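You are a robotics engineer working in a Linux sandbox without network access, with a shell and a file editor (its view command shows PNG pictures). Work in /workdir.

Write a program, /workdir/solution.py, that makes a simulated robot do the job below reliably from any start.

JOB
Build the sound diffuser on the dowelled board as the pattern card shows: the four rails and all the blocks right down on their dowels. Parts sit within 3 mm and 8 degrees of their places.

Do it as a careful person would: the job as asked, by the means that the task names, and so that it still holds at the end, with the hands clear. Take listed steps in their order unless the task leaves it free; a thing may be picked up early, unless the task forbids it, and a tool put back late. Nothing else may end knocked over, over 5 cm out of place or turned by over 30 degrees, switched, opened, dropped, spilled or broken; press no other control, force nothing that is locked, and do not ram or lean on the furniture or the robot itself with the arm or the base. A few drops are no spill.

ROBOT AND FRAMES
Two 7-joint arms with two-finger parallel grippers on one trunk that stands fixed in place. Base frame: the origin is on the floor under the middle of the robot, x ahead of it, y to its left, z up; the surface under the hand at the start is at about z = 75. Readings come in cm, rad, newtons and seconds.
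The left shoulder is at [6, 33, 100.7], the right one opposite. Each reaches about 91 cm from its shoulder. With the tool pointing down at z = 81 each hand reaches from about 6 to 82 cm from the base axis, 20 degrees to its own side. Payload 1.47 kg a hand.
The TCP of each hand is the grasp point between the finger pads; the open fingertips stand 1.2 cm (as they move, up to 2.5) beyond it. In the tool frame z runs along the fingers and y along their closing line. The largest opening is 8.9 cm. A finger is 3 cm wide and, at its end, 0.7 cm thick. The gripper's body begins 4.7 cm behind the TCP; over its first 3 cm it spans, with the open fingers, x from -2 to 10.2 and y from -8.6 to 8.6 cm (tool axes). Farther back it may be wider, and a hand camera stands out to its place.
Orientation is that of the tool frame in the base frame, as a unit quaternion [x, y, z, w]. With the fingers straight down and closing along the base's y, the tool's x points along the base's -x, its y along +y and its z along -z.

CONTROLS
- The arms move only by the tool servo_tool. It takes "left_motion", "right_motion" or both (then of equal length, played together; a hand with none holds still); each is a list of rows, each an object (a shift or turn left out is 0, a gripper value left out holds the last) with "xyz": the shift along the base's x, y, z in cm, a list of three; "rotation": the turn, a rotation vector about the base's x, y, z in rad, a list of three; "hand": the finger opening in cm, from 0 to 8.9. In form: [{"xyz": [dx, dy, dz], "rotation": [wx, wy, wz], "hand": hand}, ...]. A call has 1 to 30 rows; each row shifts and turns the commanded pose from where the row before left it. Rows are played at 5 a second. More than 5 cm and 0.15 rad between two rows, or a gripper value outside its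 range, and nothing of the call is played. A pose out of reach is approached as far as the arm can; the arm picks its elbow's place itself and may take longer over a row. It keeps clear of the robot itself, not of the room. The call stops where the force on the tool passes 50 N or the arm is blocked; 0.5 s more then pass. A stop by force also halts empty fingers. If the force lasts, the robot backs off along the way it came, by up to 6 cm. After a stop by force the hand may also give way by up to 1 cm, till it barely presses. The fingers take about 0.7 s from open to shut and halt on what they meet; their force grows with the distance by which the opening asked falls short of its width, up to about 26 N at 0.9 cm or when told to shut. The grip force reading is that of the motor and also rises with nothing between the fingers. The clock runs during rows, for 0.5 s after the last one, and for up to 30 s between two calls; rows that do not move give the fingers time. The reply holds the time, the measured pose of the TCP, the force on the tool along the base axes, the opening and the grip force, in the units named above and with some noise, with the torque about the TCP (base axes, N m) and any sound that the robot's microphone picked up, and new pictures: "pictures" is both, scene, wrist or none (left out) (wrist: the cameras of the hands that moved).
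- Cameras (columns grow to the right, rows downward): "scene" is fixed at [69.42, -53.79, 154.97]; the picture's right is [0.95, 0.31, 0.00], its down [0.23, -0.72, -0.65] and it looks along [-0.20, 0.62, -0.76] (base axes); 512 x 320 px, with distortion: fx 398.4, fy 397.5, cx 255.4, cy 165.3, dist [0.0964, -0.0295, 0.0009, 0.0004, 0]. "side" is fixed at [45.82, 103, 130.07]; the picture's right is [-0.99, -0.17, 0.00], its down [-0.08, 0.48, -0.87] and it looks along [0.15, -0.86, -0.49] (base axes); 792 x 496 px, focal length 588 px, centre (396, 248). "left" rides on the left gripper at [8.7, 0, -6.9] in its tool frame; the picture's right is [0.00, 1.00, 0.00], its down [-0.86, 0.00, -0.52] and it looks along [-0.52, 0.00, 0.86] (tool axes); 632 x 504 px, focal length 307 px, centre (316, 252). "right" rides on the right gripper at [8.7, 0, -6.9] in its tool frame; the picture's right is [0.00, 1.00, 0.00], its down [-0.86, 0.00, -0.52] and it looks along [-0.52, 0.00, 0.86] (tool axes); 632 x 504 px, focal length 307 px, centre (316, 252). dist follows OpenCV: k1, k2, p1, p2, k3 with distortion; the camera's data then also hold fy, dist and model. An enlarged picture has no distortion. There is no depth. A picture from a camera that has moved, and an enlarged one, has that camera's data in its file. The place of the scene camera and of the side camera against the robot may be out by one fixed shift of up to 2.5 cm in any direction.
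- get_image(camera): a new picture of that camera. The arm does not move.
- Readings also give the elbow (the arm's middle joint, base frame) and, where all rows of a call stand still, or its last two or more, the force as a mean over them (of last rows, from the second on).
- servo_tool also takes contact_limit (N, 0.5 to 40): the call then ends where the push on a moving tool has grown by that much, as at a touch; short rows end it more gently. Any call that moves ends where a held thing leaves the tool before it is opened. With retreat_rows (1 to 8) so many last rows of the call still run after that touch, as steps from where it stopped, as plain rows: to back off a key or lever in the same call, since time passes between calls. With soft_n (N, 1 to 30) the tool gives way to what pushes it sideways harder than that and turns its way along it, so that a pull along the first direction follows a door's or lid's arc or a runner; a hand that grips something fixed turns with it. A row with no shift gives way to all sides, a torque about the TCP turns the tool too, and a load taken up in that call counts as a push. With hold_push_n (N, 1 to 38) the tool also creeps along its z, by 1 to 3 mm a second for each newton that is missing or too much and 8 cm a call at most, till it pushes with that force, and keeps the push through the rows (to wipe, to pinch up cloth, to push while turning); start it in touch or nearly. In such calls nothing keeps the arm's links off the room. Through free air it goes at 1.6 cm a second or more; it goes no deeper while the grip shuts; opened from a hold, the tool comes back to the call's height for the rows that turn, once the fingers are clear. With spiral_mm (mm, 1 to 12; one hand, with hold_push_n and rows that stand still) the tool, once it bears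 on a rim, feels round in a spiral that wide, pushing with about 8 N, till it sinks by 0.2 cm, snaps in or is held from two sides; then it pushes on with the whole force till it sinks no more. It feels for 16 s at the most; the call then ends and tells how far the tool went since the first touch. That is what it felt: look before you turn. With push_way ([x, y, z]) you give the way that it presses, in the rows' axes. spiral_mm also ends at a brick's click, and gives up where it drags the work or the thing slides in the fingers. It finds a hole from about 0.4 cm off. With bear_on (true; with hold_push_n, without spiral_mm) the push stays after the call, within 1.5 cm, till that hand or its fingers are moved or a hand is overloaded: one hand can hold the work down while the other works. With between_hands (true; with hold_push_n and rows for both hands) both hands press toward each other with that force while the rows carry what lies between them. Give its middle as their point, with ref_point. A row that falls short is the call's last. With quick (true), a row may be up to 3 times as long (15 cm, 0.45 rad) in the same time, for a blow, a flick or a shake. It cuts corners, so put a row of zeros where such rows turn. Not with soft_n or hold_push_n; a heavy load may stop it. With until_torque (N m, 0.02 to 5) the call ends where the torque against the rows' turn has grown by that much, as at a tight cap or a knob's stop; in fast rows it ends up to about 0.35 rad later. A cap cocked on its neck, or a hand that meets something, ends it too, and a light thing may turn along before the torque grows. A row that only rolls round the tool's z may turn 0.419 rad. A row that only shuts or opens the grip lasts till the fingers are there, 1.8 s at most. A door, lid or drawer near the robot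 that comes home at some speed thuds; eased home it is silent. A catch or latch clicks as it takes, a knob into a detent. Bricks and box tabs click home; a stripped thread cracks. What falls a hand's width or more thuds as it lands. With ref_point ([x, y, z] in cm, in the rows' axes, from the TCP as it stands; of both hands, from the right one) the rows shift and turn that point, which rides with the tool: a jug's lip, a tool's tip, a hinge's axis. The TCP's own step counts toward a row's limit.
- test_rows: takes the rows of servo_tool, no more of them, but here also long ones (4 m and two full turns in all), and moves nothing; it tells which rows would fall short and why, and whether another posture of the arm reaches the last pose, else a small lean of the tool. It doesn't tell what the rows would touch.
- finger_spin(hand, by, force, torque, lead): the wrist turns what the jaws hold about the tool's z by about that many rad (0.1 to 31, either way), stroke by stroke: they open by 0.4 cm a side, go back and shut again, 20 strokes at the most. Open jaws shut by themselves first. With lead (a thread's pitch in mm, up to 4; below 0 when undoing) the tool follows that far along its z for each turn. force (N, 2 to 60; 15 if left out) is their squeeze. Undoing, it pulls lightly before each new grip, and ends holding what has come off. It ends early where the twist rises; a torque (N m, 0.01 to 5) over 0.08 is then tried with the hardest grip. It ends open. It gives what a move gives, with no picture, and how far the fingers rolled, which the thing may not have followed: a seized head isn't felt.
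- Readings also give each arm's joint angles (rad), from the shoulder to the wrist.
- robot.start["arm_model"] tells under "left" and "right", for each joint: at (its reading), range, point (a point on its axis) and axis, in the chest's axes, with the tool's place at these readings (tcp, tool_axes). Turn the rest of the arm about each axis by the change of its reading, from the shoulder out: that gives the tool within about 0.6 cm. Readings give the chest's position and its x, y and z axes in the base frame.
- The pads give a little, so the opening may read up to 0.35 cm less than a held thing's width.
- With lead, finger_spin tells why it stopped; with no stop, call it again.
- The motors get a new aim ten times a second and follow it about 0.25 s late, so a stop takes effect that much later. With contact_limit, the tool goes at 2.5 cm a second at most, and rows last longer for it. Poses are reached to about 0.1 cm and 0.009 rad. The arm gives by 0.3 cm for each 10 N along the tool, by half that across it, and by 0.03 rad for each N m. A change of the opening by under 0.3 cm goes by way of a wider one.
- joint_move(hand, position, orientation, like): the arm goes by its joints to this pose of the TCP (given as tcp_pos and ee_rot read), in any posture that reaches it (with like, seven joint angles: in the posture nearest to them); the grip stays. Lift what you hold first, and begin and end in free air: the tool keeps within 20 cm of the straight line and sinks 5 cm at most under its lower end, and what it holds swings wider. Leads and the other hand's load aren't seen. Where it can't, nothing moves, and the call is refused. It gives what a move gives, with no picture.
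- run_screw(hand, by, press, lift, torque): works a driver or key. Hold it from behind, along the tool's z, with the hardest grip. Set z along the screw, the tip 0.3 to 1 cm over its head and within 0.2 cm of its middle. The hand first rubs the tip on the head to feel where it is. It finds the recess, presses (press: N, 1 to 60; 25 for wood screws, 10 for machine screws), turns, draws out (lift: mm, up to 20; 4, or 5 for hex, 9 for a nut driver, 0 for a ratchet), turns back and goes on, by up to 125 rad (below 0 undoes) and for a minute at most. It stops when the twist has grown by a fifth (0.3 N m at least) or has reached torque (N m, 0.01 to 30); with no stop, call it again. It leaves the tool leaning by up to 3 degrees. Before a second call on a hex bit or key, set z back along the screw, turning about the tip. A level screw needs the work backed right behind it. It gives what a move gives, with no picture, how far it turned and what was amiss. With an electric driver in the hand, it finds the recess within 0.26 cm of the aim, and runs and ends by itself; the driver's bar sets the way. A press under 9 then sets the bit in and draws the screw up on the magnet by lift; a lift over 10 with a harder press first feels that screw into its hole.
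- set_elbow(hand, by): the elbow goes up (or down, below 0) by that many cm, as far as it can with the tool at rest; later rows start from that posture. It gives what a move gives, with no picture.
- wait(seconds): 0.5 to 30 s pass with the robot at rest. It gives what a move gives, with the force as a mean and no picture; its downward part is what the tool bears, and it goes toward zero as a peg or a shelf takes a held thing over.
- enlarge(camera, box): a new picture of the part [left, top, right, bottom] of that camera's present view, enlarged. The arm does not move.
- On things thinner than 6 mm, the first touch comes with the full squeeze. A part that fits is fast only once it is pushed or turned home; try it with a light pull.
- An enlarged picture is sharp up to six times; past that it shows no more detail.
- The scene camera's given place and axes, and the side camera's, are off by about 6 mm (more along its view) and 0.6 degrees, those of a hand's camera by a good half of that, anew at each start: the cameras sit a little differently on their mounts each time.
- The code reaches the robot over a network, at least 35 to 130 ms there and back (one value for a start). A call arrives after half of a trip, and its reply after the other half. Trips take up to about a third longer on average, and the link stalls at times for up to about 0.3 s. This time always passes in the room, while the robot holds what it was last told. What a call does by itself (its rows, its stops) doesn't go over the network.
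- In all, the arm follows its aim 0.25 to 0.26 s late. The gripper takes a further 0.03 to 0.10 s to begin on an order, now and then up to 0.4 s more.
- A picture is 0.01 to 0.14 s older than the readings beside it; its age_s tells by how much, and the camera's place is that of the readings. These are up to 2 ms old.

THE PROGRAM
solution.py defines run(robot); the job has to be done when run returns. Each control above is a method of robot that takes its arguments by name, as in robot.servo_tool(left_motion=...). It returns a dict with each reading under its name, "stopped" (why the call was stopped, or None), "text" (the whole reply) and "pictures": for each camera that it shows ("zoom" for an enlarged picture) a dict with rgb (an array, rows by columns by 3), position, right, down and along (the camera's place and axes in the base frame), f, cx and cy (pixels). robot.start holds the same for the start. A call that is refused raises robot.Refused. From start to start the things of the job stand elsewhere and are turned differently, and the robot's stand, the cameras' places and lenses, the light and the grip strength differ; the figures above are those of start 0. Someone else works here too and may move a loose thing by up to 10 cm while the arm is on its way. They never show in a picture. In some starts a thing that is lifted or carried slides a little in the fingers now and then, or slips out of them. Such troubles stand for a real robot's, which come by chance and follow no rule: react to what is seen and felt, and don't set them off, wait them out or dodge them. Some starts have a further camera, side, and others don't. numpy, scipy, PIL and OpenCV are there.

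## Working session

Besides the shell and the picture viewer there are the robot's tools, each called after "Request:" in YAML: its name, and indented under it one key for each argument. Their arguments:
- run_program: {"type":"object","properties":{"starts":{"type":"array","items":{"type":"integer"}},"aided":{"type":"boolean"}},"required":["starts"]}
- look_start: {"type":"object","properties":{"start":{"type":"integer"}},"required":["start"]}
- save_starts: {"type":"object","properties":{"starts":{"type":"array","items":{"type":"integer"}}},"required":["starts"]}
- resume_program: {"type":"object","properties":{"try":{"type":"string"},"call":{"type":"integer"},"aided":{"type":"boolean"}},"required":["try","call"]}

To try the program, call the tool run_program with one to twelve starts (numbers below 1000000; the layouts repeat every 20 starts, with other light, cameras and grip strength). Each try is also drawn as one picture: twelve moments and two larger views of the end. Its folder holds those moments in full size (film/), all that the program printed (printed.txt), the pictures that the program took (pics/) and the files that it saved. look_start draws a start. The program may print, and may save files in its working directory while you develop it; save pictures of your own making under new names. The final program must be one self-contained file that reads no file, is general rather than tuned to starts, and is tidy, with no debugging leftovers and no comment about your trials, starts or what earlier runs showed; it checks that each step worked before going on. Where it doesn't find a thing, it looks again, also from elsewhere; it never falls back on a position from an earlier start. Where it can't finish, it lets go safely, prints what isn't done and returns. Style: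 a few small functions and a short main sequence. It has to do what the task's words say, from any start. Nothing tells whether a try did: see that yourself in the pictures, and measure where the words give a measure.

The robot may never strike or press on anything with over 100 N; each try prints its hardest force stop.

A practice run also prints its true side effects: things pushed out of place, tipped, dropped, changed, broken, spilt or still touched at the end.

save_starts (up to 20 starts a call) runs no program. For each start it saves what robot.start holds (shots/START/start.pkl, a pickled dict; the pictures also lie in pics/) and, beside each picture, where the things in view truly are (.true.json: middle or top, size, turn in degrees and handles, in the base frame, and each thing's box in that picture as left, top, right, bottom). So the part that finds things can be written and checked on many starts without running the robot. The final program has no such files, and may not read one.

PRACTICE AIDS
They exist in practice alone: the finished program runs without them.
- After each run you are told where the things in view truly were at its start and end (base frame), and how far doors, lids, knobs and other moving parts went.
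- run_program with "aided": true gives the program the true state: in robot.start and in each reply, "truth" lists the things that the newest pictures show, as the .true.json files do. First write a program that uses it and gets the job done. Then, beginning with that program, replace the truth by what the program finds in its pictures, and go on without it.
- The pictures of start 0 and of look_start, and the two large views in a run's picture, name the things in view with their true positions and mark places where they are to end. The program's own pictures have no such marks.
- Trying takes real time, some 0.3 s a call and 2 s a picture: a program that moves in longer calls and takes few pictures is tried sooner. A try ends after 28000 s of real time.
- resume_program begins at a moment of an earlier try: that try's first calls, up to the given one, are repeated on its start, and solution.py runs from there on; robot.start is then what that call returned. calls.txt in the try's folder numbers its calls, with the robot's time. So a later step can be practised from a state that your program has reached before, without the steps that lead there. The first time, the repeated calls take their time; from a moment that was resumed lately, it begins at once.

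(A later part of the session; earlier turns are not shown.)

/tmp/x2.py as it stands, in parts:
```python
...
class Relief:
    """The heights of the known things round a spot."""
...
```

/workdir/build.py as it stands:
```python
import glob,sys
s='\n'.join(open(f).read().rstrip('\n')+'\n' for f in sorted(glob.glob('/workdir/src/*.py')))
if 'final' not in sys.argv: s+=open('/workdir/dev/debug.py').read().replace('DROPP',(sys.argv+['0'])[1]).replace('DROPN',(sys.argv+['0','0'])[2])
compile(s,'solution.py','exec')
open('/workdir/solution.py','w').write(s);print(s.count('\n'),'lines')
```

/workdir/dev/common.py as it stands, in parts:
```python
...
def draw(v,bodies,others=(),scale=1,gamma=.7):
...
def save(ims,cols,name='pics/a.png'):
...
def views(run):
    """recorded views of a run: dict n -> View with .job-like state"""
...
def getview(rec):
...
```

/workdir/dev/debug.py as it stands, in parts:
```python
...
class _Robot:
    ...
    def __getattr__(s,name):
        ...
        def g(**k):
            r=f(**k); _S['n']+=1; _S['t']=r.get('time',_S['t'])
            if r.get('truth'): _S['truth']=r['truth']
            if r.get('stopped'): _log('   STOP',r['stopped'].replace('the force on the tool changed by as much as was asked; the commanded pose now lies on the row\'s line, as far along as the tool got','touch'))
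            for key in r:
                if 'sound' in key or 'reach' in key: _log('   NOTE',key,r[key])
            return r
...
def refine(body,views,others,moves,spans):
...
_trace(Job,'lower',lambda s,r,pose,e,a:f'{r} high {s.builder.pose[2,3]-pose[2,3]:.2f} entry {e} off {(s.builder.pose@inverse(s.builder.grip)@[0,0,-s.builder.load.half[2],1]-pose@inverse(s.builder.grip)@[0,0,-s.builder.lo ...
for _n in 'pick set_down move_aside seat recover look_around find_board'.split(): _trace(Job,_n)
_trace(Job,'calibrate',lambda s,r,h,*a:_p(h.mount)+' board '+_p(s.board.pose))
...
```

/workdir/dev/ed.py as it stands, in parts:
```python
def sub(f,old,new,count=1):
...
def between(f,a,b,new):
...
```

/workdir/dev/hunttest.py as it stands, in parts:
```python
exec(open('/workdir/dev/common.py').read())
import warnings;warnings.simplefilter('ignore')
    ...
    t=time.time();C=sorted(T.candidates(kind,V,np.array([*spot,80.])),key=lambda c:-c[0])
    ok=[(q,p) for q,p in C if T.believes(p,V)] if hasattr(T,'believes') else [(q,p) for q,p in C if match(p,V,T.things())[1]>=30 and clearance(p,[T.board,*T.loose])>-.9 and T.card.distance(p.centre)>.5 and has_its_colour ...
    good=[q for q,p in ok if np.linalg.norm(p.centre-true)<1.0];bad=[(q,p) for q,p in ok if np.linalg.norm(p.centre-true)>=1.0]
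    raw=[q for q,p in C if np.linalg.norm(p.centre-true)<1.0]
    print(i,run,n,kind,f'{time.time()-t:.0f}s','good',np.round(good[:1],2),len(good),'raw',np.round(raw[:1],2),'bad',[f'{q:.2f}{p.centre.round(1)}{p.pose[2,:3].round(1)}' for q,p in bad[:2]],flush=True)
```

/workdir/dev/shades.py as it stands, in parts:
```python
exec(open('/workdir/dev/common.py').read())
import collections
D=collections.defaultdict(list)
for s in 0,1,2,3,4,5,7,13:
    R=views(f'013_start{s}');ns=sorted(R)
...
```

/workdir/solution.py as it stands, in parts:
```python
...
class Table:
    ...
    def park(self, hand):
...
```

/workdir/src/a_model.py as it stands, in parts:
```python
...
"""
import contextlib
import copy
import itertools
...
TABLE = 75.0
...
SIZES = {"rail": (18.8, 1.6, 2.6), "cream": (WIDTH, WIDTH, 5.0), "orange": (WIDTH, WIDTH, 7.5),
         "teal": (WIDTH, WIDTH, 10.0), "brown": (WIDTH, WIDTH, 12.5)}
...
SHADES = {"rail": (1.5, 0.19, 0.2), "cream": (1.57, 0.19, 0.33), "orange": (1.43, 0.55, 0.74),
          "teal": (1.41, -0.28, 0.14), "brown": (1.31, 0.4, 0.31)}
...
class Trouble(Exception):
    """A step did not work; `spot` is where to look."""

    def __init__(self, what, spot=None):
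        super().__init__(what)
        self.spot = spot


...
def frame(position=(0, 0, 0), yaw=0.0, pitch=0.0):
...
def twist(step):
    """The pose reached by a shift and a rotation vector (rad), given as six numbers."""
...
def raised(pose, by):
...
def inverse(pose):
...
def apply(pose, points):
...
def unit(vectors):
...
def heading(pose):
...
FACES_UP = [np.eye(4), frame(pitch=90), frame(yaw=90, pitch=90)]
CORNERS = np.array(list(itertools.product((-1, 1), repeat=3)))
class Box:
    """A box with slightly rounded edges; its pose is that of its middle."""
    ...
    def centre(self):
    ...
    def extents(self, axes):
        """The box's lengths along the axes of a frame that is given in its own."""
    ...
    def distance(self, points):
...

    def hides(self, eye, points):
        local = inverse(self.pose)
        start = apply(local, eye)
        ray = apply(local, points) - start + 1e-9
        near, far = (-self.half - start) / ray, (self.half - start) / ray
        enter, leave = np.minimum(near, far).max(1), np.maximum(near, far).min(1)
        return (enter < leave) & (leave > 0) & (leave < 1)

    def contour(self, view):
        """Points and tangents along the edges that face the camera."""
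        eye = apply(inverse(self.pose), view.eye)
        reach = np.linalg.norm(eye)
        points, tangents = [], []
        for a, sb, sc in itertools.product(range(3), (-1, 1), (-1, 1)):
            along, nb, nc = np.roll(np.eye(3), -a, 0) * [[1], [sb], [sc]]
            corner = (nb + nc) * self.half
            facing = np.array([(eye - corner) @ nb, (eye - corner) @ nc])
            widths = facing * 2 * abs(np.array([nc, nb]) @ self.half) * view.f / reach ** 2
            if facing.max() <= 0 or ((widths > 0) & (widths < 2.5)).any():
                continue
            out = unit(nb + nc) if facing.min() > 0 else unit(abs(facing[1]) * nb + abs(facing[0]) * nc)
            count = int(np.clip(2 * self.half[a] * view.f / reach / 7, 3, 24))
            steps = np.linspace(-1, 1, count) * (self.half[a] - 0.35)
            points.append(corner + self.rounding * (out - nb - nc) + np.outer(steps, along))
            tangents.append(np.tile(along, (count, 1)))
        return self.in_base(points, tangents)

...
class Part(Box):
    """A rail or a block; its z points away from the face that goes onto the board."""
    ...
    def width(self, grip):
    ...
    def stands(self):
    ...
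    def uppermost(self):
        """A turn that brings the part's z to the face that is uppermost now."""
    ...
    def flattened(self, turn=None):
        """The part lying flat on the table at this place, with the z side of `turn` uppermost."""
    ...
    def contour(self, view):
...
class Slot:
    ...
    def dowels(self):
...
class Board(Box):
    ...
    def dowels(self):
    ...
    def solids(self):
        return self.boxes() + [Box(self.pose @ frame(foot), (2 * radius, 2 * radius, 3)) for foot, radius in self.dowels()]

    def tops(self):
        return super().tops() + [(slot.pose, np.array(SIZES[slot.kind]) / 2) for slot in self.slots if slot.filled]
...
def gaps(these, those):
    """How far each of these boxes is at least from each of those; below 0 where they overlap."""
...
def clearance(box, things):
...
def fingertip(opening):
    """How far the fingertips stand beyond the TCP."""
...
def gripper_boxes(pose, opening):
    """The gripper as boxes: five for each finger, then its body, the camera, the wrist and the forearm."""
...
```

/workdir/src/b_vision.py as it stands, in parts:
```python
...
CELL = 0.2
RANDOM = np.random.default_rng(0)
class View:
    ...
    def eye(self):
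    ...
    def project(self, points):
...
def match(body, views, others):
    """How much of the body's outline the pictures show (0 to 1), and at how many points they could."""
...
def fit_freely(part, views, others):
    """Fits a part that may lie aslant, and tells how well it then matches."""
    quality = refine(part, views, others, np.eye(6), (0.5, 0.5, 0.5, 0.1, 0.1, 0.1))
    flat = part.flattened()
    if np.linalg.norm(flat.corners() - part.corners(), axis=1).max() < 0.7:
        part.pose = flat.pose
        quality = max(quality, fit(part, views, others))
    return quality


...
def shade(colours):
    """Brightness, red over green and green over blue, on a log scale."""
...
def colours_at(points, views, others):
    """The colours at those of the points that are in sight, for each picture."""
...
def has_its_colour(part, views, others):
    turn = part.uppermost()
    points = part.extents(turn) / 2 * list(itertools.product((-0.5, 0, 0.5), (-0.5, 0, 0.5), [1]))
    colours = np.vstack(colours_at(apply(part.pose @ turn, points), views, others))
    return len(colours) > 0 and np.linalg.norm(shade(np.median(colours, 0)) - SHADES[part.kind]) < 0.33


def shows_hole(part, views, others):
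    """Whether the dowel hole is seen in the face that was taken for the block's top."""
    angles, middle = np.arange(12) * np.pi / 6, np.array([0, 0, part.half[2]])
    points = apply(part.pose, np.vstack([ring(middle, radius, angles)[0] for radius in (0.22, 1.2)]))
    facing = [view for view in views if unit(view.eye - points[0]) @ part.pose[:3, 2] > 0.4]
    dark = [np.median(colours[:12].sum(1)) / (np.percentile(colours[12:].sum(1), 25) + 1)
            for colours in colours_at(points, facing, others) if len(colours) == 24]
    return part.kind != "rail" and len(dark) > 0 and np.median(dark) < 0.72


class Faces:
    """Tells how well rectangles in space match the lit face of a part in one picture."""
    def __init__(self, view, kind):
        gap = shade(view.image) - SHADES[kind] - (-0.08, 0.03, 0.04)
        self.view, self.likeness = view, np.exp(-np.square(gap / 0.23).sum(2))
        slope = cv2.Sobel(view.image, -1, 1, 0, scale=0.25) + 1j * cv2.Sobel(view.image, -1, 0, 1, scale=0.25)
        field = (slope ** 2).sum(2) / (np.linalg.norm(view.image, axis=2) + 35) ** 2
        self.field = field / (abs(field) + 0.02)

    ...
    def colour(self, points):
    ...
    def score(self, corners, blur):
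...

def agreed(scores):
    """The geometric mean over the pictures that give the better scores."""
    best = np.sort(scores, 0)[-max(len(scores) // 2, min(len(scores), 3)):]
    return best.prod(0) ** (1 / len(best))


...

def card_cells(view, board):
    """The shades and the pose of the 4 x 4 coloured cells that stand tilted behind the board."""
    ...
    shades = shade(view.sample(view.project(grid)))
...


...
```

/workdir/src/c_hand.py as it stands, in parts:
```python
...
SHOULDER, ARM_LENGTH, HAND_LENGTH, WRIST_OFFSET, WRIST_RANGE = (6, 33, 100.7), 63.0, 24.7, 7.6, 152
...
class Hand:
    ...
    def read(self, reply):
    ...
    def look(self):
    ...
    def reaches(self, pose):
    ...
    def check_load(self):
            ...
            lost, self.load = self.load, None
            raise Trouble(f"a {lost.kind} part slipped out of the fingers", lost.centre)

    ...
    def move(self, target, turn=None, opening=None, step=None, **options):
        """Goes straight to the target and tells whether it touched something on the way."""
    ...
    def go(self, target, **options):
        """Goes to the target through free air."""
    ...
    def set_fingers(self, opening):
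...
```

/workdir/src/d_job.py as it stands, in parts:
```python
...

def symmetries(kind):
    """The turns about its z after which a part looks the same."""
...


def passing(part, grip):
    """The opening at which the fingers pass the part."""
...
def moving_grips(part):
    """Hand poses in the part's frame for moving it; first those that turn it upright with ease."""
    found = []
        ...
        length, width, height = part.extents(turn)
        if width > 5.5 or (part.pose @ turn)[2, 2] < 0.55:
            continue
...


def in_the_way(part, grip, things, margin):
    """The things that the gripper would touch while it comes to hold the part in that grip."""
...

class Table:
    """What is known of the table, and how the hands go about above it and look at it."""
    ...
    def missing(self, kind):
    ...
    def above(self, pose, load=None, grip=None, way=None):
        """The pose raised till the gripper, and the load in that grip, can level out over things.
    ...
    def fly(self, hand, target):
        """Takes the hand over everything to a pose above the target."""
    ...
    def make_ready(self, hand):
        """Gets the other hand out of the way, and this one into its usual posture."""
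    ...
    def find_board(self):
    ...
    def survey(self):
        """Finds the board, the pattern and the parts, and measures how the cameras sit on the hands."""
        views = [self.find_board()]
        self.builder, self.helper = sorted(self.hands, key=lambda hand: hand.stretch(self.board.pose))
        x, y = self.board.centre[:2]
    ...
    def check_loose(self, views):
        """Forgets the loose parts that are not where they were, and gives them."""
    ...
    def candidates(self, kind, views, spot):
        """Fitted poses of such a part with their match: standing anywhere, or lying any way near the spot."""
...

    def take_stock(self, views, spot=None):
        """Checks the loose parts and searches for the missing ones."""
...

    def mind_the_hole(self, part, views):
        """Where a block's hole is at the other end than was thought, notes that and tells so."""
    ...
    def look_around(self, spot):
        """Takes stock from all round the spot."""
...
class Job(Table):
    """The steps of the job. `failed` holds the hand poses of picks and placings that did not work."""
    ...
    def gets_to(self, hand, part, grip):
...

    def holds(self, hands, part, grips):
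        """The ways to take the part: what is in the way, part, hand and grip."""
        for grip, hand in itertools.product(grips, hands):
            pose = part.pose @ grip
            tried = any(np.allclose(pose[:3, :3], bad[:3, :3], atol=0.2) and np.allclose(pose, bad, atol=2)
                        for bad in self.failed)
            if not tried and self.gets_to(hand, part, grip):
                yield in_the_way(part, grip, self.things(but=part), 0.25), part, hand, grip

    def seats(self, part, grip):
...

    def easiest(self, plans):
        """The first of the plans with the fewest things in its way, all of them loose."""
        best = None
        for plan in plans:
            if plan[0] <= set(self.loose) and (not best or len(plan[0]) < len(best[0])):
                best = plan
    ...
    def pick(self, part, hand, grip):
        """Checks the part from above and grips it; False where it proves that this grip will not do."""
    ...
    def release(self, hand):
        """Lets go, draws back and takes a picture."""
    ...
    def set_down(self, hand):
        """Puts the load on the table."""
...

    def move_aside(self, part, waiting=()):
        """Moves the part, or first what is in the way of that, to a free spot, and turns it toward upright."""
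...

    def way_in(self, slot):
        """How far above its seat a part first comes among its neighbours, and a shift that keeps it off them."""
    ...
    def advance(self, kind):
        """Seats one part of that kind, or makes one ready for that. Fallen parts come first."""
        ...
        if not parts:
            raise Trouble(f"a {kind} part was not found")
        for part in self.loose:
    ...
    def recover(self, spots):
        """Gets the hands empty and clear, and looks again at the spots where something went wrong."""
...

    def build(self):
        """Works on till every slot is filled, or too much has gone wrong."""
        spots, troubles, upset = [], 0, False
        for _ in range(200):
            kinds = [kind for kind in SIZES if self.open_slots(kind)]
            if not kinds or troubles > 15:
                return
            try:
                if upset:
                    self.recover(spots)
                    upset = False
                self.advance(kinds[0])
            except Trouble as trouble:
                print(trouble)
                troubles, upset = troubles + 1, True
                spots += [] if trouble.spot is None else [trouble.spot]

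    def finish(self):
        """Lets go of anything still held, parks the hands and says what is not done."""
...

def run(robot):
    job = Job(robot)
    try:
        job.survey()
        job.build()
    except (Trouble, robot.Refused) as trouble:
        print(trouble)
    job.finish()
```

```bash
cd /workdir && cp -r src src_017 && cat > /tmp/e1.py <<'E'
exec(open('/workdir/dev/ed.py').read())
A,B,C,D='src/a_model.py','src/b_vision.py','src/c_hand.py','src/d_job.py'
between(A,'    def hides(self, eye, points):','    def contour(self, view):','''    def crossing(self, starts, ends):
        """The shares of their length at which lines enter and leave the box."""
        local = inverse(self.pose)
        start = apply(local, starts)
        ray = apply(local, ends) - start + 1e-9
        near, far = (-self.half - start) / ray, (self.half - start) / ray
        return np.minimum(near, far).max(1), np.maximum(near, far).min(1)

    def hides(self, eye, points):
        enter, leave = self.crossing(eye, points)
        return (enter < leave) & (leave > 0) & (leave < 1)

''')
sub(A,'''    """A step did not work; `spot` is where to look."""

    def __init__(self, what, spot=None):
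        super().__init__(what)
        self.spot = spot
''','''    """A step did not work; `spot` is where to look, and `weight` how much it counts toward giving up."""

    def __init__(self, what, spot=None, weight=1):
        super().__init__(what)
        self.spot, self.weight = spot, weight
''')
sub(A,'''        return self.boxes() + [Box(self.pose @ frame(foot), (2 * radius, 2 * radius, 3)) for foot, radius in self.dowels()]
''','''        return self.boxes() + [Box(self.pose @ frame(foot), (2 * radius, 2 * radius, 3))
                               for foot, radius in self.dowels()]
''')
sub(B,'for radius in (0.22, 1.2)]','for radius in (0.22, 0.9)]')
sub(B,'''(np.percentile(colours[12:].sum(1), 25) + 1)''','''(colours[12:].sum(1).min() + 1)''')
sub(B,'np.median(dark) < 0.72','np.median(dark) < 0.86')
sub(B,'(abs(field) + 0.02)','(abs(field) + 0.005)')
sub(B,'''    quality = refine(part, views, others, np.eye(6), (0.5, 0.5, 0.5, 0.1, 0.1, 0.1))
''','''    for _ in range(3):
        quality = refine(part, views, others, np.eye(6), (0.5, 0.5, 0.5, 0.1, 0.1, 0.1))
        if quality < 0.4:
            return quality
''')
between(B,'def agreed(scores):','def card_cells','''class Relief:
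    """The heights of the known things round a spot: the least and the greatest near each place."""

    def __init__(self, things, spot):
        self.corner, steps = spot[:2] - 200 * CELL, np.arange(400) * CELL
        ground = np.stack(np.meshgrid(steps, steps, [TABLE], indexing="ij"), -1)[:, :, 0] + (*self.corner, 0)
        heights = ground[..., 2].copy()
        for box in (box for thing in things for box in thing.solids()):
            near = abs(ground - box.centre).max(2) < np.linalg.norm(box.half) + box.centre[2] - TABLE
            enter, leave = box.crossing(ground[near], ground[near] + (0, 0, 1))
            heights[near] = np.maximum(heights[near], TABLE + leave * (enter < leave))
        self.heights = np.stack([cv2.erode(heights, np.ones((5, 5))), cv2.dilate(heights, np.ones((9, 9)))])

    def under(self, points):
        """The most and the least room under the points."""
        cells = np.clip((points[..., :2] - self.corner) / CELL, 0, 399).astype(int)
        return points[..., 2] - self.heights[:, cells[..., 0], cells[..., 1]]


def agreed(scores):
    """The geometric mean over the pictures that give the better scores."""
    best = np.sort(scores, 0)[-max(len(scores) // 2, min(len(scores), 3)):]
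    return best.prod(0) ** (1 / len(best))


def first_guesses(faces, spot, height):
    """Middles, yaws, pitches and rolls of upper faces round the spot, most of them where the colour fits."""
    middles = RANDOM.uniform(-1, 1, (400000, 3)) * (22, 22, 1) + (*spot[:2], 0.5)
    middles[:, 2] = TABLE + height + 6 * np.maximum(middles[:, 2], 0) ** 2
    odds = agreed([face.colour(middles) for face in faces]) ** 2 + 1e-9
    middles = RANDOM.choice(middles, 100000, p=odds / odds.sum())
    angles = RANDOM.triangular(-55, 0, 55, (len(middles), 2)) * RANDOM.choice((0, 0.3, 1), (len(middles), 2))
    return np.c_[middles, RANDOM.uniform(-90, 90, len(middles)), angles]


def settle(guesses, axes, half, relief, drop):
    """Lifts the guesses out of the known things, or drops them onto those, and tells how far one side hovers."""
    steps = (np.linspace(-length, length, int(length) + 2) for length in half[:2])
    underside = np.array(list(itertools.product(*steps, [-2 * half[2]])))
    most, least = relief.under(underside @ axes.swapaxes(1, 2) + guesses[:, None, :3])
    fall = np.where(RANDOM.random(len(most)) < 0.5, most.min(1), least.min(1)) if drop else np.minimum(most.min(1), 0)
    guesses[:, 2] -= fall
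    along = underside[:, half[:2].argmax()]
    return np.maximum(np.maximum(least[:, along >= 0].min(1), least[:, along <= 0].min(1)) - fall, 0)


def first_of_each(rows):
    return np.sort(np.unique(np.rint(rows), axis=0, return_index=True)[1])


def hunt(kind, turn, views, others, spot):
    """The likeliest poses near the spot of a fallen part whose uppermost face is the z side of `turn`."""
    half, faces = Part(kind, turn).extents(turn) / 2, [Faces(view, kind) for view in views]
    guesses, relief = first_guesses(faces, spot, 2 * half[2]), Relief(others, spot)
    for spread in 1, 0.8, 0.6, 0.45, 0.3, 0.2, 0.15, 0.1:
        axes = Rotation.from_euler("ZYX", guesses[:, 3:], degrees=True).as_matrix()
        borne = np.exp(-np.square(settle(guesses, axes, half, relief, spread == 1) / (0.5 + spread)))
        corners = half * CORNERS[[1, 3, 7, 5]] * (1, 1, 0) @ axes.swapaxes(1, 2) + guesses[:, None, :3]
        order = np.argsort(-(1 + borne) * agreed([face.score(corners, 1 + 3 * spread) for face in faces]))
        order = order[first_of_each(guesses[order[:8000]] / (1.5, 1.5, 2, 30, 30, 30))]
        middles = guesses[order, :3] - half[2] * axes[order, :, 2]
        free = np.min([box.distance(middles) for other in others for box in other.boxes()], 0) > half.min() / 2
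        order, middles = order[free][:250], middles[free][:250]
        steps = RANDOM.normal(0, spread, (50, len(order), 6)) * (0.7, 0.7, 0.7, 8, 10, 10)
        guesses = np.vstack([guesses[order], *(guesses[order] + steps)])
    chosen = np.union1d(first_of_each(middles / 4)[:12], np.arange(len(order))[:4])
    return [frame(middles[i]) @ twist(np.r_[0, 0, 0, Rotation.from_matrix(axes[order[i]]).as_rotvec()]) @ turn.T
            for i in chosen]


''')
between(D,'    def take_stock(self','    def mind_the_hole','''    def believes(self, part, quality, views):
        """Whether a fitted part is real. The many edges of the board and the card call for a better match."""
        others = self.things()
        return (quality > (0.68 if clearance(part, [self.board, self.card]) < 0.5 and not part.stands() else 0.55)
                and clearance(part, [self.board, *self.loose]) > -0.9 and self.card.distance(part.centre) > 0.5
                and match(part, views, others)[1] >= 30 and has_its_colour(part, views, others))

    def take_stock(self, views, spot=None):
        """Checks the loose parts and searches for the missing ones."""
        self.check_loose(views)
        found = [one for kind in filter(self.missing, SIZES) for one in self.candidates(kind, views, spot)]
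        for quality, part in sorted(found, key=lambda one: -one[0]):
            if self.missing(part.kind) and self.believes(part, quality, views):
                self.mind_the_hole(part, views)
                self.loose.append(part)

''')
sub(D,'''        return (quality > (0.68 if clearance(part, [self.board, self.card]) < 0.5 and not part.stands() else 0.55)
                and clearance(part, [self.board, *self.loose]) > -0.9 and self.card.distance(part.centre) > 0.5
''','''        doubtful = clearance(part, [self.board]) < 0.5 or clearance(part, [self.card]) < 0.5 and not part.stands()
        return (quality > (0.68 if doubtful else 0.55)
                and clearance(part, [self.board, *self.loose]) > -0.9 and self.card.distance(part.centre) > 0.5
''')
sub(D,'if width > 5.5 or','if width > 7.6 or')
between(D,'def in_the_way(part','class Table:','''def touched(boxes, things, margin):
    owners, solids = zip(*((thing, box) for thing in things for box in thing.solids()))
    return {thing for thing, gap in zip(owners, gaps(boxes, solids).min(0)) if gap < margin}


def in_the_way(part, grip, things, margin):
    """The things that the gripper would touch while it comes to hold the part in that grip."""
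    pose, opening = part.pose @ grip, passing(part, grip)
    boxes = gripper_boxes(pose, opening) + gripper_boxes(pose, part.width(grip))[:6:5]
    if pose[2, 2] < 0.99:
        boxes += gripper_boxes(pose @ frame((0, 0, 4.5)), opening)
    return touched(boxes, things, margin)


''')
sub(D,'''    def holds(self, hands, part, grips):
        """The ways to take the part: what is in the way, part, hand and grip."""
        for grip, hand in itertools.product(grips, hands):
            pose = part.pose @ grip
            tried = any(np.allclose(pose[:3, :3], bad[:3, :3], atol=0.2) and np.allclose(pose, bad, atol=2)
                        for bad in self.failed)
            if not tried and self.gets_to(hand, part, grip):
                yield in_the_way(part, grip, self.things(but=part), 0.25), part, hand, grip
''','''    def tried(self, pose):
        return any(np.allclose(pose[:3, :3], bad[:3, :3], atol=0.2) and np.allclose(pose, bad, atol=2)
                   for bad in self.failed)

    def holds(self, hands, part, grips):
        """The ways to take the part: what is in the way, part, hand and grip."""
        for grip, hand in itertools.product(grips, hands):
            if not self.tried(part.pose @ grip) and self.gets_to(hand, part, grip):
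                yield in_the_way(part, grip, self.things(but=part), 0.25), part, hand, grip

    def shoves(self, part):
        """The ways to push the part till it can be taken: what is in the way, hand, start of the fingers and shift."""
        flat, others, grips = part.flattened(), self.things(but=part), moving_grips(part)
        for reach, yaw in itertools.product((4, 8, 12), (0, 90, 180, 270)):
            side = flat.uppermost() @ frame(yaw=yaw)
            (length, _, height), way = flat.extents(side), (flat.pose @ side)[:3, 0] * reach
            path = [Part(part.kind, frame(share * way) @ part.pose) for share in (0.25, 0.5, 0.75, 1)]
            if all(in_the_way(path[-1], grip, [self.board, self.card], 0.5) for grip in grips):
                continue
            for aside, turn, hand in itertools.product((0, -0.7, 0.7), (0, 180), self.hands):
                start = flat.pose @ side @ frame((-length / 2 - 2.6, aside, fingertip(0) + 0.5 - height / 2), turn)
                fingers = [box for share in (0, 0.5, 1) for box in gripper_boxes(frame(share * way) @ start, 0)]
                if not self.tried(start) and hand.reaches(self.above(start)) and hand.reaches(frame(way) @ start):
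                    yield touched(fingers, others, 0.15) | touched(path, others, -0.3), hand, start, way
''')
between(D,'    def move_aside(self','    def way_in','''    def shove(self, hand, start, way):
        """Pushes along the table with shut fingers, too lightly to move the board, and looks at what came of it."""
        self.failed.append(start)
        self.make_ready(hand)
        self.fly(hand, start)
        hand.set_fingers(0)
        hand.go(start, step=1, contact_limit=4)
        hand.move(frame(way + unit(way)) @ start, step=0.4, contact_limit=3)
        hand.move(self.above(frame(-0.5 * unit(way)) @ hand.aim))
        self.look_around(hand.pose[:3, 3])

    def move_aside(self, part, waiting=()):
        """Moves the part, or first what is in the way of that, to a free spot, and turns it toward upright."""
        hold = self.easiest(self.holds(self.hands, part, moving_grips(part)), waiting)
        blockers, *plan = hold or self.easiest(self.shoves(part), waiting) or [None]
        if blockers:
            self.move_aside(max(blockers, key=lambda other: other.centre[2]), (*waiting, part))
        elif hold:
            if self.pick(*plan):
                self.set_down(plan[1])
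        elif plan:
            self.shove(*plan)
        else:
            self.failed.clear()
            self.loose.remove(part)
            raise Trouble(f"no hand gets at the {part.kind} part", part.centre, 2)

''')
sub(D,'''    def easiest(self, plans):
        """The first of the plans with the fewest things in its way, all of them loose."""
        best = None
        for plan in plans:
            if plan[0] <= set(self.loose) and''','''    def easiest(self, plans, waiting=()):
        """The first of the plans with the fewest things in its way, all of them loose and not waiting for it."""
        best = None
        for plan in plans:
            if plan[0] <= set(self.loose) - set(waiting) and''')
between(D,'    def build(self):','    def finish','''    def build(self):
        """Works on till every slot is filled, or too much has gone wrong with one of them."""
        spots, setbacks, upset = [], collections.Counter(), False
        while kinds := [slot.kind for slot in self.board.slots if not slot.filled]:
            setbacks[len(kinds)] += 0.3
            if setbacks[len(kinds)] > 15:
                return
            try:
                if upset:
                    self.recover(spots)
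                    upset = False
                self.advance(min(kinds, key=list(SIZES).index))
            except Trouble as trouble:
                print(trouble)
                setbacks[len(kinds)] += trouble.weight
                spots, upset = spots + [trouble.spot] * (trouble.spot is not None), True

''')
sub(A,'import contextlib\n','import collections\nimport contextlib\n')
sub(D,'raise Trouble(f"a {kind} part was not found")','raise Trouble(f"the next {kind} part was not found", weight=5)')
for f in C,D:
    s=open('/workdir/'+f).read().replace('Trouble(f"a {','Trouble(f"the {');open('/workdir/'+f,'w').write(s)
sub('dev/debug.py',"if 'sound' in key or 'reach' in key:","if 'sound' in key:")
sub('dev/debug.py',"'pick set_down move_aside seat","'pick shove set_down move_aside seat")
sub('dev/hunttest.py',"T.believes(p,V)","T.believes(p,q,V)")
E
python3 /tmp/e1.py && python3 build.py && python3 --version; (python3 dev/hunttest.py 0 1 2 3 4 5 6 7 > /tmp/h1.txt &  python3 dev/hunttest.py 8 9 10 11 12 13 14 15 16 17 18 > /tmp/h2.txt; wait); cat /tmp/h1.txt /tmp/h2.txt | sed 's/  */ /g'
```

```text
1532 lines
Python 3.13.15
0 017_start0 243 rail 26s good [0.86] 1 raw [0.86] bad []
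1 017_start0 253 rail 29s good [0.78] 1 raw [0.78] bad []
2 017_start0 263 rail 29s good [0.89] 2 raw [0.89] bad []
3 017_start1 108 rail 35s good [0.88] 4 raw [0.88] bad []
4 017_start1 118 rail 31s good [0.86] 4 raw [0.86] bad []
5 017_start1 150 rail 35s good [0.88] 4 raw [0.88] bad []
6 017_start0 68 rail 33s good [0.95] 3 raw [0.95] bad []
7 017_start1 168 rail 36s good [0.89] 5 raw [0.89] bad []
8 016_start0 100 orange 21s good [] 0 raw [0.72] bad []
9 016_start0 100 teal 19s good [] 0 raw [] bad []
10 016_start0 118 rail 29s good [] 0 raw [0.53] bad []
11 016_start0 185 cream 22s good [0.96] 7 raw [0.96] bad []
12 016_start0 278 cream 22s good [0.89] 3 raw [0.89] bad []
13 016_start1 47 rail 33s good [0.9] 5 raw [0.9] bad []
14 016_start1 114 rail 34s good [0.96] 5 raw [0.96] bad []
15 016_start1 114 teal 21s good [0.66] 2 raw [0.66] bad []
16 016_start13 118 teal 22s good [0.93] 2 raw [0.93] bad []
17 016_start13 326 orange 20s good [0.91] 8 raw [0.91] bad []
18 016_start13 406 orange 18s good [0.94] 4 raw [0.94] bad []
```

```bash
cd /workdir && cat > /tmp/e2.py <<'E'
exec(open('/workdir/dev/ed.py').read())
A,B,C,D='src/a_model.py','src/b_vision.py','src/c_hand.py','src/d_job.py'
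sub(B,'''    fall = np.where(RANDOM.random(len(most)) < 0.5, most.min(1), least.min(1)) if drop else np.minimum(most.min(1), 0)
''','''    falls = np.minimum(most.min(1), 0), most.min(1), least.min(1)
    fall = np.choose(RANDOM.integers(3, size=len(guesses)) * drop, falls)
''')
sub(B,'''Lifts the guesses out of the known things, or drops them onto those, and tells how far one side hovers.''','''Lifts the guesses out of the known things, may drop some onto those, and tells how far one side hovers.''')
E
python3 /tmp/e2.py; (python3 dev/hunttest.py 9 9 9 10 10 10 16 > /tmp/h1.txt &  python3 dev/hunttest.py 0 1 3 4 10 15 > /tmp/h2.txt; wait); cat /tmp/h1.txt /tmp/h2.txt | sed 's/  */ /g'
```

```text
9 016_start0 100 teal 19s good [] 0 raw [] bad []
9 016_start0 100 teal 18s good [] 0 raw [] bad []
9 016_start0 100 teal 19s good [] 0 raw [] bad []
10 016_start0 118 rail 28s good [0.89] 1 raw [0.89] bad []
10 016_start0 118 rail 29s good [] 0 raw [0.51] bad []
10 016_start0 118 rail 33s good [0.9] 1 raw [0.9] bad []
16 016_start13 118 teal 20s good [0.92] 3 raw [0.92] bad []
0 017_start0 243 rail 27s good [0.86] 1 raw [0.86] bad []
1 017_start0 253 rail 32s good [0.87] 1 raw [0.87] bad []
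3 017_start1 108 rail 27s good [0.88] 4 raw [0.88] bad []
4 017_start1 118 rail 31s good [0.83] 4 raw [0.83] bad []
10 016_start0 118 rail 32s good [] 0 raw [0.52] bad []
15 016_start1 114 teal 21s good [0.66] 2 raw [0.66] bad []
```

```bash
cd /workdir && cat > /tmp/d9.py <<'E'
exec(open('/workdir/dev/common.py').read())
R=views('016_start0');ns=[k for k in R if k<=100][-5:];V=[getview(R[k]) for k in ns];v=V[-1]
T=Table.__new__(Table);T.board=v.board;T.card=Box(v.d['card'],(21,19,9));T.loose=[p for p in v.loose]
print([(p.kind,p.centre.round(1)) for p in T.check_loose(V)])
print([(p.kind,p.centre.round(1),round(match(p,V,T.things(but=p))[0],2),match(p,V,T.things(but=p))[1]) for p in T.loose if np.linalg.norm(p.centre-(52.7,43,79))<14])
ims=[]
for v in V[:3]:
    c=v.project(np.array([52.7,43,79])).astype(int);im=np.pad(draw(v,T.things()[:1]+T.loose,[],2),((260,260),(260,260),(0,0)))
    ims.append(im[2*c[1]+60:2*c[1]+460,2*c[0]+60:2*c[0]+460])
save(ims,3)
for p in hunt('teal',FACES_UP[1],V,T.things(),np.array([58.15,44.57,80])): print(p[:3,3].round(1),p[2,:3].round(2),end=';')
E
python3 /tmp/d9.py
```

```text
[('orange', array([52.1, 44.1, 78.8])), ('cream', array([41.1, 42. , 77.5]))]
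[('rail', array([54.9, 36.7, 76.3]), 0.97, 375), ('teal', array([64.7, 42.2, 80. ]), 0.88, 219)]
[53.2 43.  77.1] [ 1.   -0.02  0.01];[53.3 43.  77.1] [ 1.   -0.01 -0.01];[53.1 43.5 77.6] [0.96 0.3  0.01];[54.6 39.  79.6] [-0.07 -0.99  0.07];[53.3 42.2 78.2] [ 0.92 -0.37  0.1 ];[53.5 41.9 78.2] [ 0.91 -0.4   0.09];[53.7 41.4 78. ] [ 0.7  -0.71  0.02];[52.9 46.  78.1] [0.48 0.88 0.06];[52.9 46.5 77.6] [0.28 0.96 0.  ];[54.6 43.5 77.7] [0.98 0.17 0.07];[54.1 44.  81.4] [0.91 0.38 0.15];[54.8 42.7 83.4] [ 0.85 -0.31 -0.44];[46.4 44.4 77.9] [ 0.9   0.44 -0.  ];[52.9 43.  82.1] [ 0.7  -0.1   0.71];
```

View /workdir/pics/a.png

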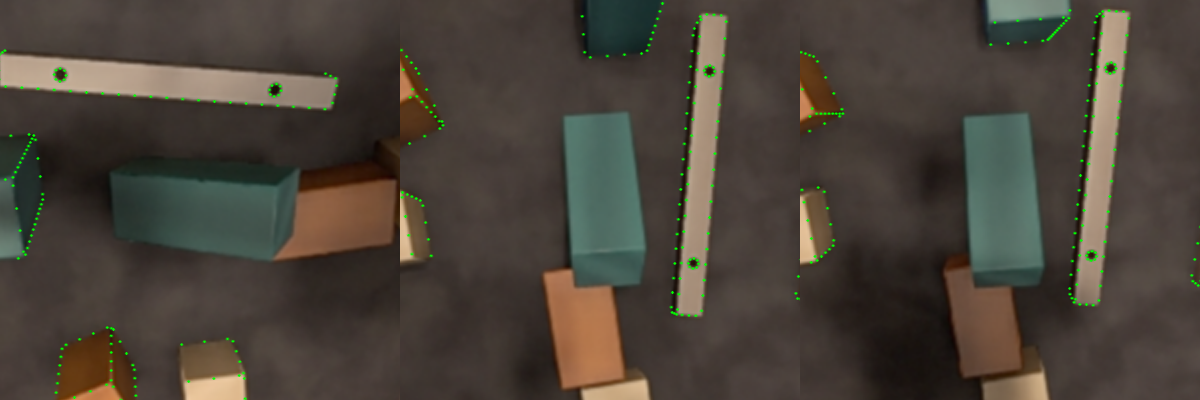

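```bash
cd /workdir && cat > /tmp/e2.py <<'E'
exec(open('/workdir/dev/ed.py').read())
A,B,C,D='src/a_model.py','src/b_vision.py','src/c_hand.py','src/d_job.py'
sub(B,'''        order = np.argsort(-(1 + borne) * agreed([face.score(corners, 1 + 3 * spread) for face in faces]))
        order = order[first_of_each(guesses[order[:8000]] / (1.5, 1.5, 2, 30, 30, 30))]
''','''        score = agreed([face.score(corners, 1 + 3 * spread) for face in faces])
        order = np.argsort([-score * (0.3 + borne), -score])[:, :6000].T.ravel()
        order = order[first_of_each(guesses[order] / (1.5, 1.5, 2, 30, 30, 30))]
''')
sub(B,'first_of_each(middles / 4)[:12], np.arange(len(order))[:4]','first_of_each(middles / 4)[:16], np.arange(len(order))[:6]')
sub(B,'order[free][:250], middles[free][:250]','order[free][:400], middles[free][:400]')
sub(B,'(50, len(order), 6)','(40, len(order), 6)')
sub('dev/hunttest.py',"    print(i,run,n,kind","""    for q,p in C[:6]:
        if np.linalg.norm(p.centre-true)<1.0 and not good and q>.55:
            turn=p.uppermost();pts=p.extents(turn)/2*list(itertools.product((-.5,0,.5),(-.5,0,.5),[1]))
            print([shade(np.median(c,0)).round(2) for c in colours_at(apply(p.pose@turn,pts),V,T.things()) if len(c)],clearance(p,T.loose));break
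    print(i,run,n,kind""")
E
python3 /tmp/e2.py; (python3 dev/hunttest.py 8 9 9 10 10 10 16 > /tmp/h1.txt &  python3 dev/hunttest.py 0 1 3 4 10 15 > /tmp/h2.txt; wait); cat /tmp/h1.txt /tmp/h2.txt | sed 's/  */ /g'
```

```text
[array([1.28, 0.5 , 0.44]), array([1.36, 0.51, 0.53]), array([1.24, 0.45, 0.32]), array([1.28, 0.47, 0.3 ]), array([1.24, 0.65, 0.98])] 4.00886814637249
8 016_start0 100 orange 23s good [] 0 raw [0.72] bad []
9 016_start0 100 teal 24s good [0.97] 2 raw [0.97] bad []
9 016_start0 100 teal 26s good [0.97] 3 raw [0.97] bad []
10 016_start0 118 rail 38s good [0.89] 1 raw [0.89] bad []
10 016_start0 118 rail 32s good [0.89] 1 raw [0.89] bad []
10 016_start0 118 rail 39s good [] 0 raw [0.51] bad []
16 016_start13 118 teal 16s good [0.93] 2 raw [0.93] bad []
0 017_start0 243 rail 34s good [0.74] 1 raw [0.74] bad []
1 017_start0 253 rail 39s good [0.87] 1 raw [0.87] bad []
3 017_start1 108 rail 35s good [0.87] 1 raw [0.87] bad []
4 017_start1 118 rail 35s good [0.86] 3 raw [0.86] bad []
10 016_start0 118 rail 38s good [0.89] 2 raw [0.89] bad []
15 016_start1 114 teal 19s good [0.66] 2 raw [0.66] bad []
```

```bash
cd /workdir && cat > /tmp/e2.py <<'E'
exec(open('/workdir/dev/ed.py').read())
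A,B,C,D='src/a_model.py','src/b_vision.py','src/c_hand.py','src/d_job.py'
sub(B,'''    colours = np.vstack(colours_at(apply(part.pose @ turn, points), views, others))
    return len(colours) > 0 and np.linalg.norm(shade(np.median(colours, 0)) - SHADES[part.kind]) < 0.33
''','''    return any(np.linalg.norm(shade(np.median(colours, 0)) - SHADES[part.kind]) < 0.3
               for colours in colours_at(apply(part.pose @ turn, points), views, others) if len(colours) > 2)
''')
sub(D,'''        views = [self.find_board()]
        self.builder,''','''        self.card, self.loose = None, []
        views = [self.find_board()]
        self.builder,''')
between(D,'def run(robot):',None,'''def run(robot):
    job = Job(robot)
    try:
        if any(attempt(job.survey) for _ in range(3)):
            job.build()
    except robot.Refused as refusal:
        print(refusal)
    job.finish()
''')
sub(D,'''def symmetries(kind):''','''def attempt(step, *arguments):
    """Takes the step and tells whether it worked."""
    try:
        step(*arguments)
    except Trouble as trouble:
        print(trouble)
        return False
    return True


def symmetries(kind):''')
between(D,'    def finish(self):','def run(robot)','''    def leave_load(self, hand):
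        """Lowers the load where the hand is, till it touches, and lets go."""
        hand.move(raised(hand.aim, TABLE - hand.aim[2, 3]), contact_limit=4)
        self.release(hand)

    def finish(self):
        """Lets go of anything still held, parks the hands and says what is not done."""
        for hand, step in itertools.product(self.hands, (self.set_down, self.leave_load)):
            if hand.load:
                attempt(step, hand)
        for hand in self.hands:
            attempt(self.park, hand)
        left = [slot.kind for slot in self.board.slots if not slot.filled] if self.card else ["everything"]
        print("Not done, still to be seated: " + ", ".join(left) if left else "The diffuser is built.")


''')
E
python3 /tmp/e2.py; cat > /tmp/sh.py <<'E'
exec(open('/workdir/dev/common.py').read())
R=views('017_start1');v=getview(R[178])
class H(Hand):
    def __init__(s,side): s.side=side;s.sign=1 if side=='left' else -1;s.shoulder=np.array(SHOULDER)*(1,s.sign,1);s.load=None
T=Job.__new__(Job);T.board=v.board;T.card=Box(v.d['card'],(21,19,9));T.loose=v.loose;T.failed=[];T.builder,T.helper=H('left'),H('right')
p=[p for p in T.loose if not p.stands()][0];print(p.kind,p.centre)
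t=time.time();print(T.easiest(T.holds(T.hands,p,moving_grips(p))),time.time()-t)
for b,h,s,w in T.shoves(p): print([getattr(x,'kind','card') for x in b],h.side,s[:3,3].round(1),round(heading(s)),w.round(1))
print(time.time()-t)
E
python3 /tmp/sh.py
```

```text
rail [51.207 34.511 75.8  ]
None 0.07811570167541504
['board'] left [50.5 30.7 77.9] 80 [0.7 3.9 0. ]
['board'] left [50.5 30.7 77.9] -100 [0.7 3.9 0. ]
['board'] left [51.2 30.5 77.9] 80 [0.7 3.9 0. ]
['board'] left [51.2 30.5 77.9] -100 [0.7 3.9 0. ]
['board'] left [49.8 30.8 77.9] 80 [0.7 3.9 0. ]
['board'] left [49.8 30.8 77.9] -100 [0.7 3.9 0. ]
['board'] left [50.5 30.7 77.9] 80 [1.4 7.9 0. ]
['board', 'teal'] left [50.5 30.7 77.9] -100 [1.4 7.9 0. ]
['board'] left [51.2 30.5 77.9] 80 [1.4 7.9 0. ]
['board', 'teal'] left [51.2 30.5 77.9] -100 [1.4 7.9 0. ]
['board'] left [49.8 30.8 77.9] 80 [1.4 7.9 0. ]
['board', 'teal'] left [49.8 30.8 77.9] -100 [1.4 7.9 0. ]
['board', 'card'] left [63.  32.4 77.9] 170 [-7.9  1.4  0. ]
['card'] left [63.1 33.1 77.9] 170 [-7.9  1.4  0. ]
['board', 'card'] left [62.9 31.7 77.9] 170 [-7.9  1.4  0. ]
['board', 'rail', 'brown'] left [50.5 30.7 77.9] 80 [ 2.1 11.8  0. ]
['rail', 'board', 'teal', 'brown'] left [50.5 30.7 77.9] -100 [ 2.1 11.8  0. ]
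['board', 'rail', 'brown'] left [51.2 30.5 77.9] 80 [ 2.1 11.8  0. ]
['rail', 'board', 'teal', 'brown'] left [51.2 30.5 77.9] -100 [ 2.1 11.8  0. ]
['board', 'rail', 'brown'] left [49.8 30.8 77.9] 80 [ 2.1 11.8  0. ]
['rail', 'board', 'teal', 'brown'] left [49.8 30.8 77.9] -100 [ 2.1 11.8  0. ]
['board', 'card'] left [63.  32.4 77.9] 170 [-11.8   2.1   0. ]
['card'] left [63.1 33.1 77.9] 170 [-11.8   2.1   0. ]
['board', 'card'] left [62.9 31.7 77.9] 170 [-11.8   2.1   0. ]
0.8274228572845459
```

```bash
cd /workdir && cat > /tmp/e2.py <<'E'
exec(open('/workdir/dev/ed.py').read())
A,B,C,D='src/a_model.py','src/b_vision.py','src/c_hand.py','src/d_job.py'
sub(D,'itertools.product((0, -0.7, 0.7), (0, 180), self.hands)','itertools.product((0, -0.7, 0.7, -1.4, 1.4), (0, 180, 90, 270), self.hands)')
E
python3 /tmp/e2.py; python3 /tmp/sh.py | grep -v "board\|card"; python3 build.py
```

```text
rail [51.207 34.511 75.8  ]
None 0.08035850524902344
1.727673053741455
1546 lines
```

```bash
cd /workdir && python3 /tmp/sh.py | grep -e "-7.9\|\[ 7.9\|-3.9\|\[ 3.9" | head -20; cat >> /tmp/sh.py <<'E'
print(T.card.pose.round(2),T.card.corners().round(1))
ims=[]
for n in 172,174,178:
    v=getview(R[n]);ims.append(draw(v,[T.card,p],[]))
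save(ims,3)
E
python3 /tmp/sh.py | tail -12
```

```text
['board', 'card'] left [63.  32.4 77.9] 170 [-7.9  1.4  0. ]
['board', 'card'] left [63.  32.4 77.9] -100 [-7.9  1.4  0. ]
['board', 'card'] left [63.  32.4 77.9] 80 [-7.9  1.4  0. ]
['card'] left [63.1 33.1 77.9] 170 [-7.9  1.4  0. ]
['card'] left [63.1 33.1 77.9] -100 [-7.9  1.4  0. ]
['card'] left [63.1 33.1 77.9] 80 [-7.9  1.4  0. ]
['board', 'card'] left [62.9 31.7 77.9] 170 [-7.9  1.4  0. ]
['board', 'card'] left [62.9 31.7 77.9] -100 [-7.9  1.4  0. ]
['board', 'card'] left [62.9 31.7 77.9] 80 [-7.9  1.4  0. ]
['card'] left [63.3 33.8 77.9] 170 [-7.9  1.4  0. ]
['card'] left [63.3 33.8 77.9] -100 [-7.9  1.4  0. ]
['card'] left [63.3 33.8 77.9] 80 [-7.9  1.4  0. ]
['board', 'card'] left [62.8 31.  77.9] 170 [-7.9  1.4  0. ]
['board', 'card'] left [62.8 31.  77.9] -100 [-7.9  1.4  0. ]
['board', 'card'] left [62.8 31.  77.9] 80 [-7.9  1.4  0. ]
1.801788568496704
[[ 0.86 -0.06 -0.5  75.24]
 [ 0.07  1.    0.   30.5 ]
 [ 0.5  -0.03  0.87 78.73]
 [ 0.    0.    0.    1.  ]] [[69.  20.3 69.9]
 [64.5 20.3 77.7]
 [67.8 39.2 69.3]
 [63.3 39.2 77.1]
 [87.1 21.8 80.4]
 [82.6 21.8 88.2]
 [86.  40.7 79.7]
 [81.5 40.7 87.5]]
```

View /workdir/pics/a.png

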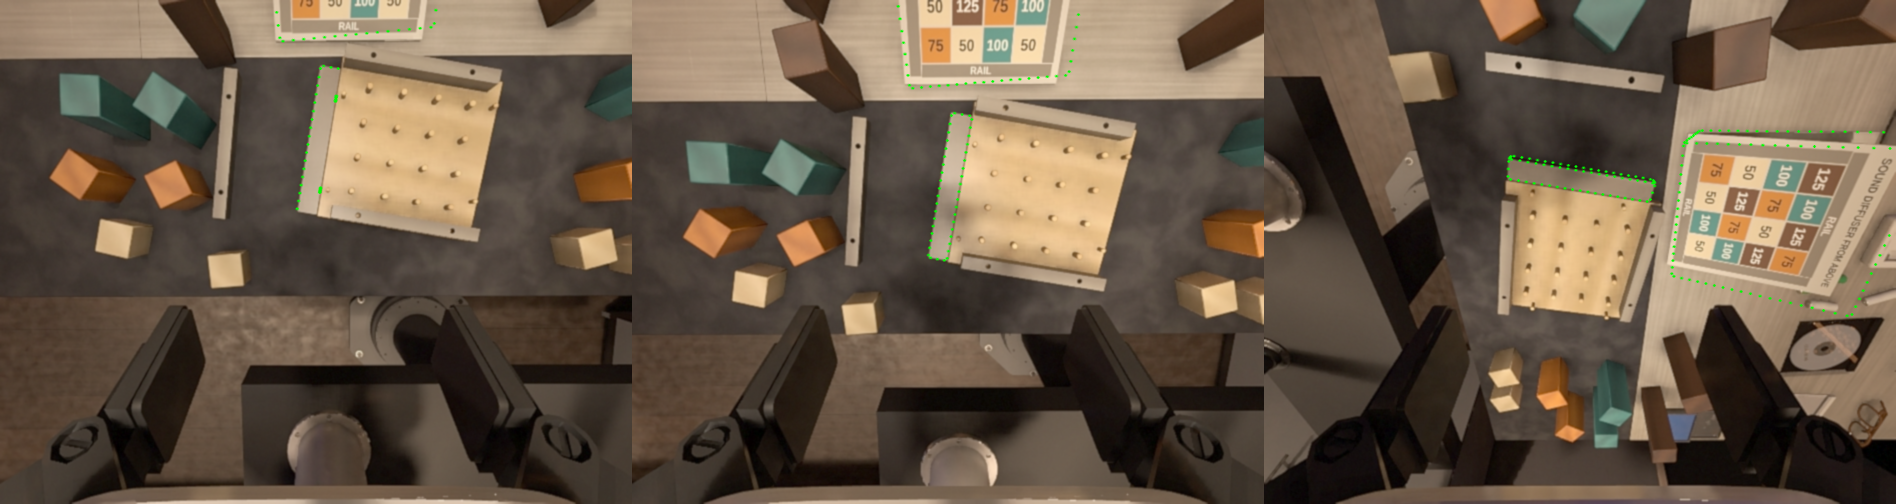

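```bash
cd /workdir && cp solution.py /tmp/sol_keep.py && python3 - <<'E'
s=open('/workdir/solution.py').read()
s+='''
def _test(robot):
    job=Job(robot); h=job.builder
    job.park(job.helper)
    for (x,y,top,yaw,way,n) in ((48.1,37.6,77.6,182,(-4,-0.14,0),4),(34.6,46.2,80.0,184,(0,-3,0),3),(47.9,8.0,77.6,178,(-4,0.14,0),8)):
        p=frame((x,y,top+fingertip(0)),yaw)
        job.fly(h,p); h.set_fingers(0); h.go(raised(p,0.6),contact_limit=6)
        h.move(raised(p,-0.5),step=0.2,contact_limit=2)
        print('touch',h.pose[:3,3],h.force)
        for k in range(2):
            r=robot.servo_tool(left_motion=[{'xyz':[0,0,0]}]*4+[{'xyz':(np.array(way)/20).tolist()}]*10,hold_push_n=n); h.read(r); print(r['stopped'],h.pose[:3,3],h.force)
        h.aim=h.pose; h.move(job.above(h.aim))
_run=_test
'''
open('/workdir/solution.py','w').write(s)
E
```

```text
(no output)
```

Request:
run_program:
  starts: [1]
  aided: true

```text
start 1: the program ran to its end; ended at 63 s after 22 calls; force stops 0; side effects: none; picture: runs/018_start1/film.png
truly, at the start (base frame, cm): dowelled board middle [49.9, 22.8, 76.7], turned -100.0 degrees; edge rail middle [48.4, 42.8, 76.3], turned -11.0 degrees; edge rail middle [48.1, 37.6, 76.3], turned 2.0 degrees; edge rail middle [47.9, 8.0, 76.3], turned -2.0 degrees; edge rail middle [51.1, 3.1, 76.3], turned 6.0 degrees; short diffuser block middle [38.7, 60.1, 77.5], turned -104.0 degrees; short diffuser block middle [34.6, 46.2, 77.5], turned -86.0 degrees; short diffuser block middle [37.2, -0.3, 77.5], turned -74.0 degrees; short diffuser block middle [36.3, -7.9, 77.5], turned -73.0 degrees; middle diffuser block middle [46.3, 62.4, 78.8], turned 53.0 degrees; middle diffuser block middle [45.0,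 51.7, 78.8], turned -66.0 degrees; middle diffuser block middle [45.8, -2.9, 78.8], turned -69.0 degrees; middle diffuser block middle [48.6, -13.5, 78.8], turned 144.0 degrees; long diffuser block middle [53.9, 59.2, 80.0], turned -93.0 degrees; long diffuser block middle [53.4, 51.0, 80.0], turned -125.0 degrees; long diffuser block middle [56.7, -3.8, 80.0], turned -117.0 degrees
truly, at the end (base frame, cm): dowelled board middle [49.9, 22.8, 76.7], turned -100.0 degrees; edge rail middle [48.4, 42.8, 76.3], turned -11.0 degrees; edge rail middle [44.3, 37.4, 76.3], turned 2.0 degrees; edge rail middle [44.1, 8.1, 76.3], turned -2.0 degrees; edge rail middle [51.1, 3.1, 76.3], turned 6.0 degrees; short diffuser block middle [38.7, 60.1, 77.5], turned -104.0 degrees; short diffuser block middle [38.9, 54.4, 77.5], turned -87.0 degrees; short diffuser block middle [37.2, -0.3, 77.5], turned -74.0 degrees; short diffuser block middle [36.3, -7.9, 77.5], turned -73.0 degrees; middle diffuser block middle [46.3, 62.4, 78.8], turned 53.0 degrees; middle diffuser block middle [45.0, 51.7, 78.8], turned -66.0 degrees; middle diffuser block middle [45.8, -2.9, 78.8], turned -69.0 degrees; middle diffuser block middle [48.6, -13.5, 78.8], turned 144.0 degrees; long diffuser block middle [53.9, 59.2, 80.0], turned -93.0 degrees; long diffuser block middle [53.4, 51.0, 80.0], turned -125.0 degrees; long diffuser block middle [56.7, -3.8, 80.0], turned -117.0 degrees
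touch [48.17 37.58 80.05] [ 1.1 -0.4  0.1]
None [46.32 37.55 80.04] [2.5 0.1 4.1]
None [44.27 37.4  80.04] [ 2.  -0.8  4. ]
touch [34.58 46.23 81.81] [-0.4  0.6  0.3]
None [34.53 44.72 80.06] [0.4 0.3 0.5]
None [34.55 43.25 78.34] [0.5 0.7 0.3]
touch [47.92  7.96 80.04] [-0.1  0.3 -0.1]
None [46.3   7.98 80.04] [3.  0.2 8.3]
None [44.17  8.05 80.04] [ 1.6 -1.7  8.4]
```

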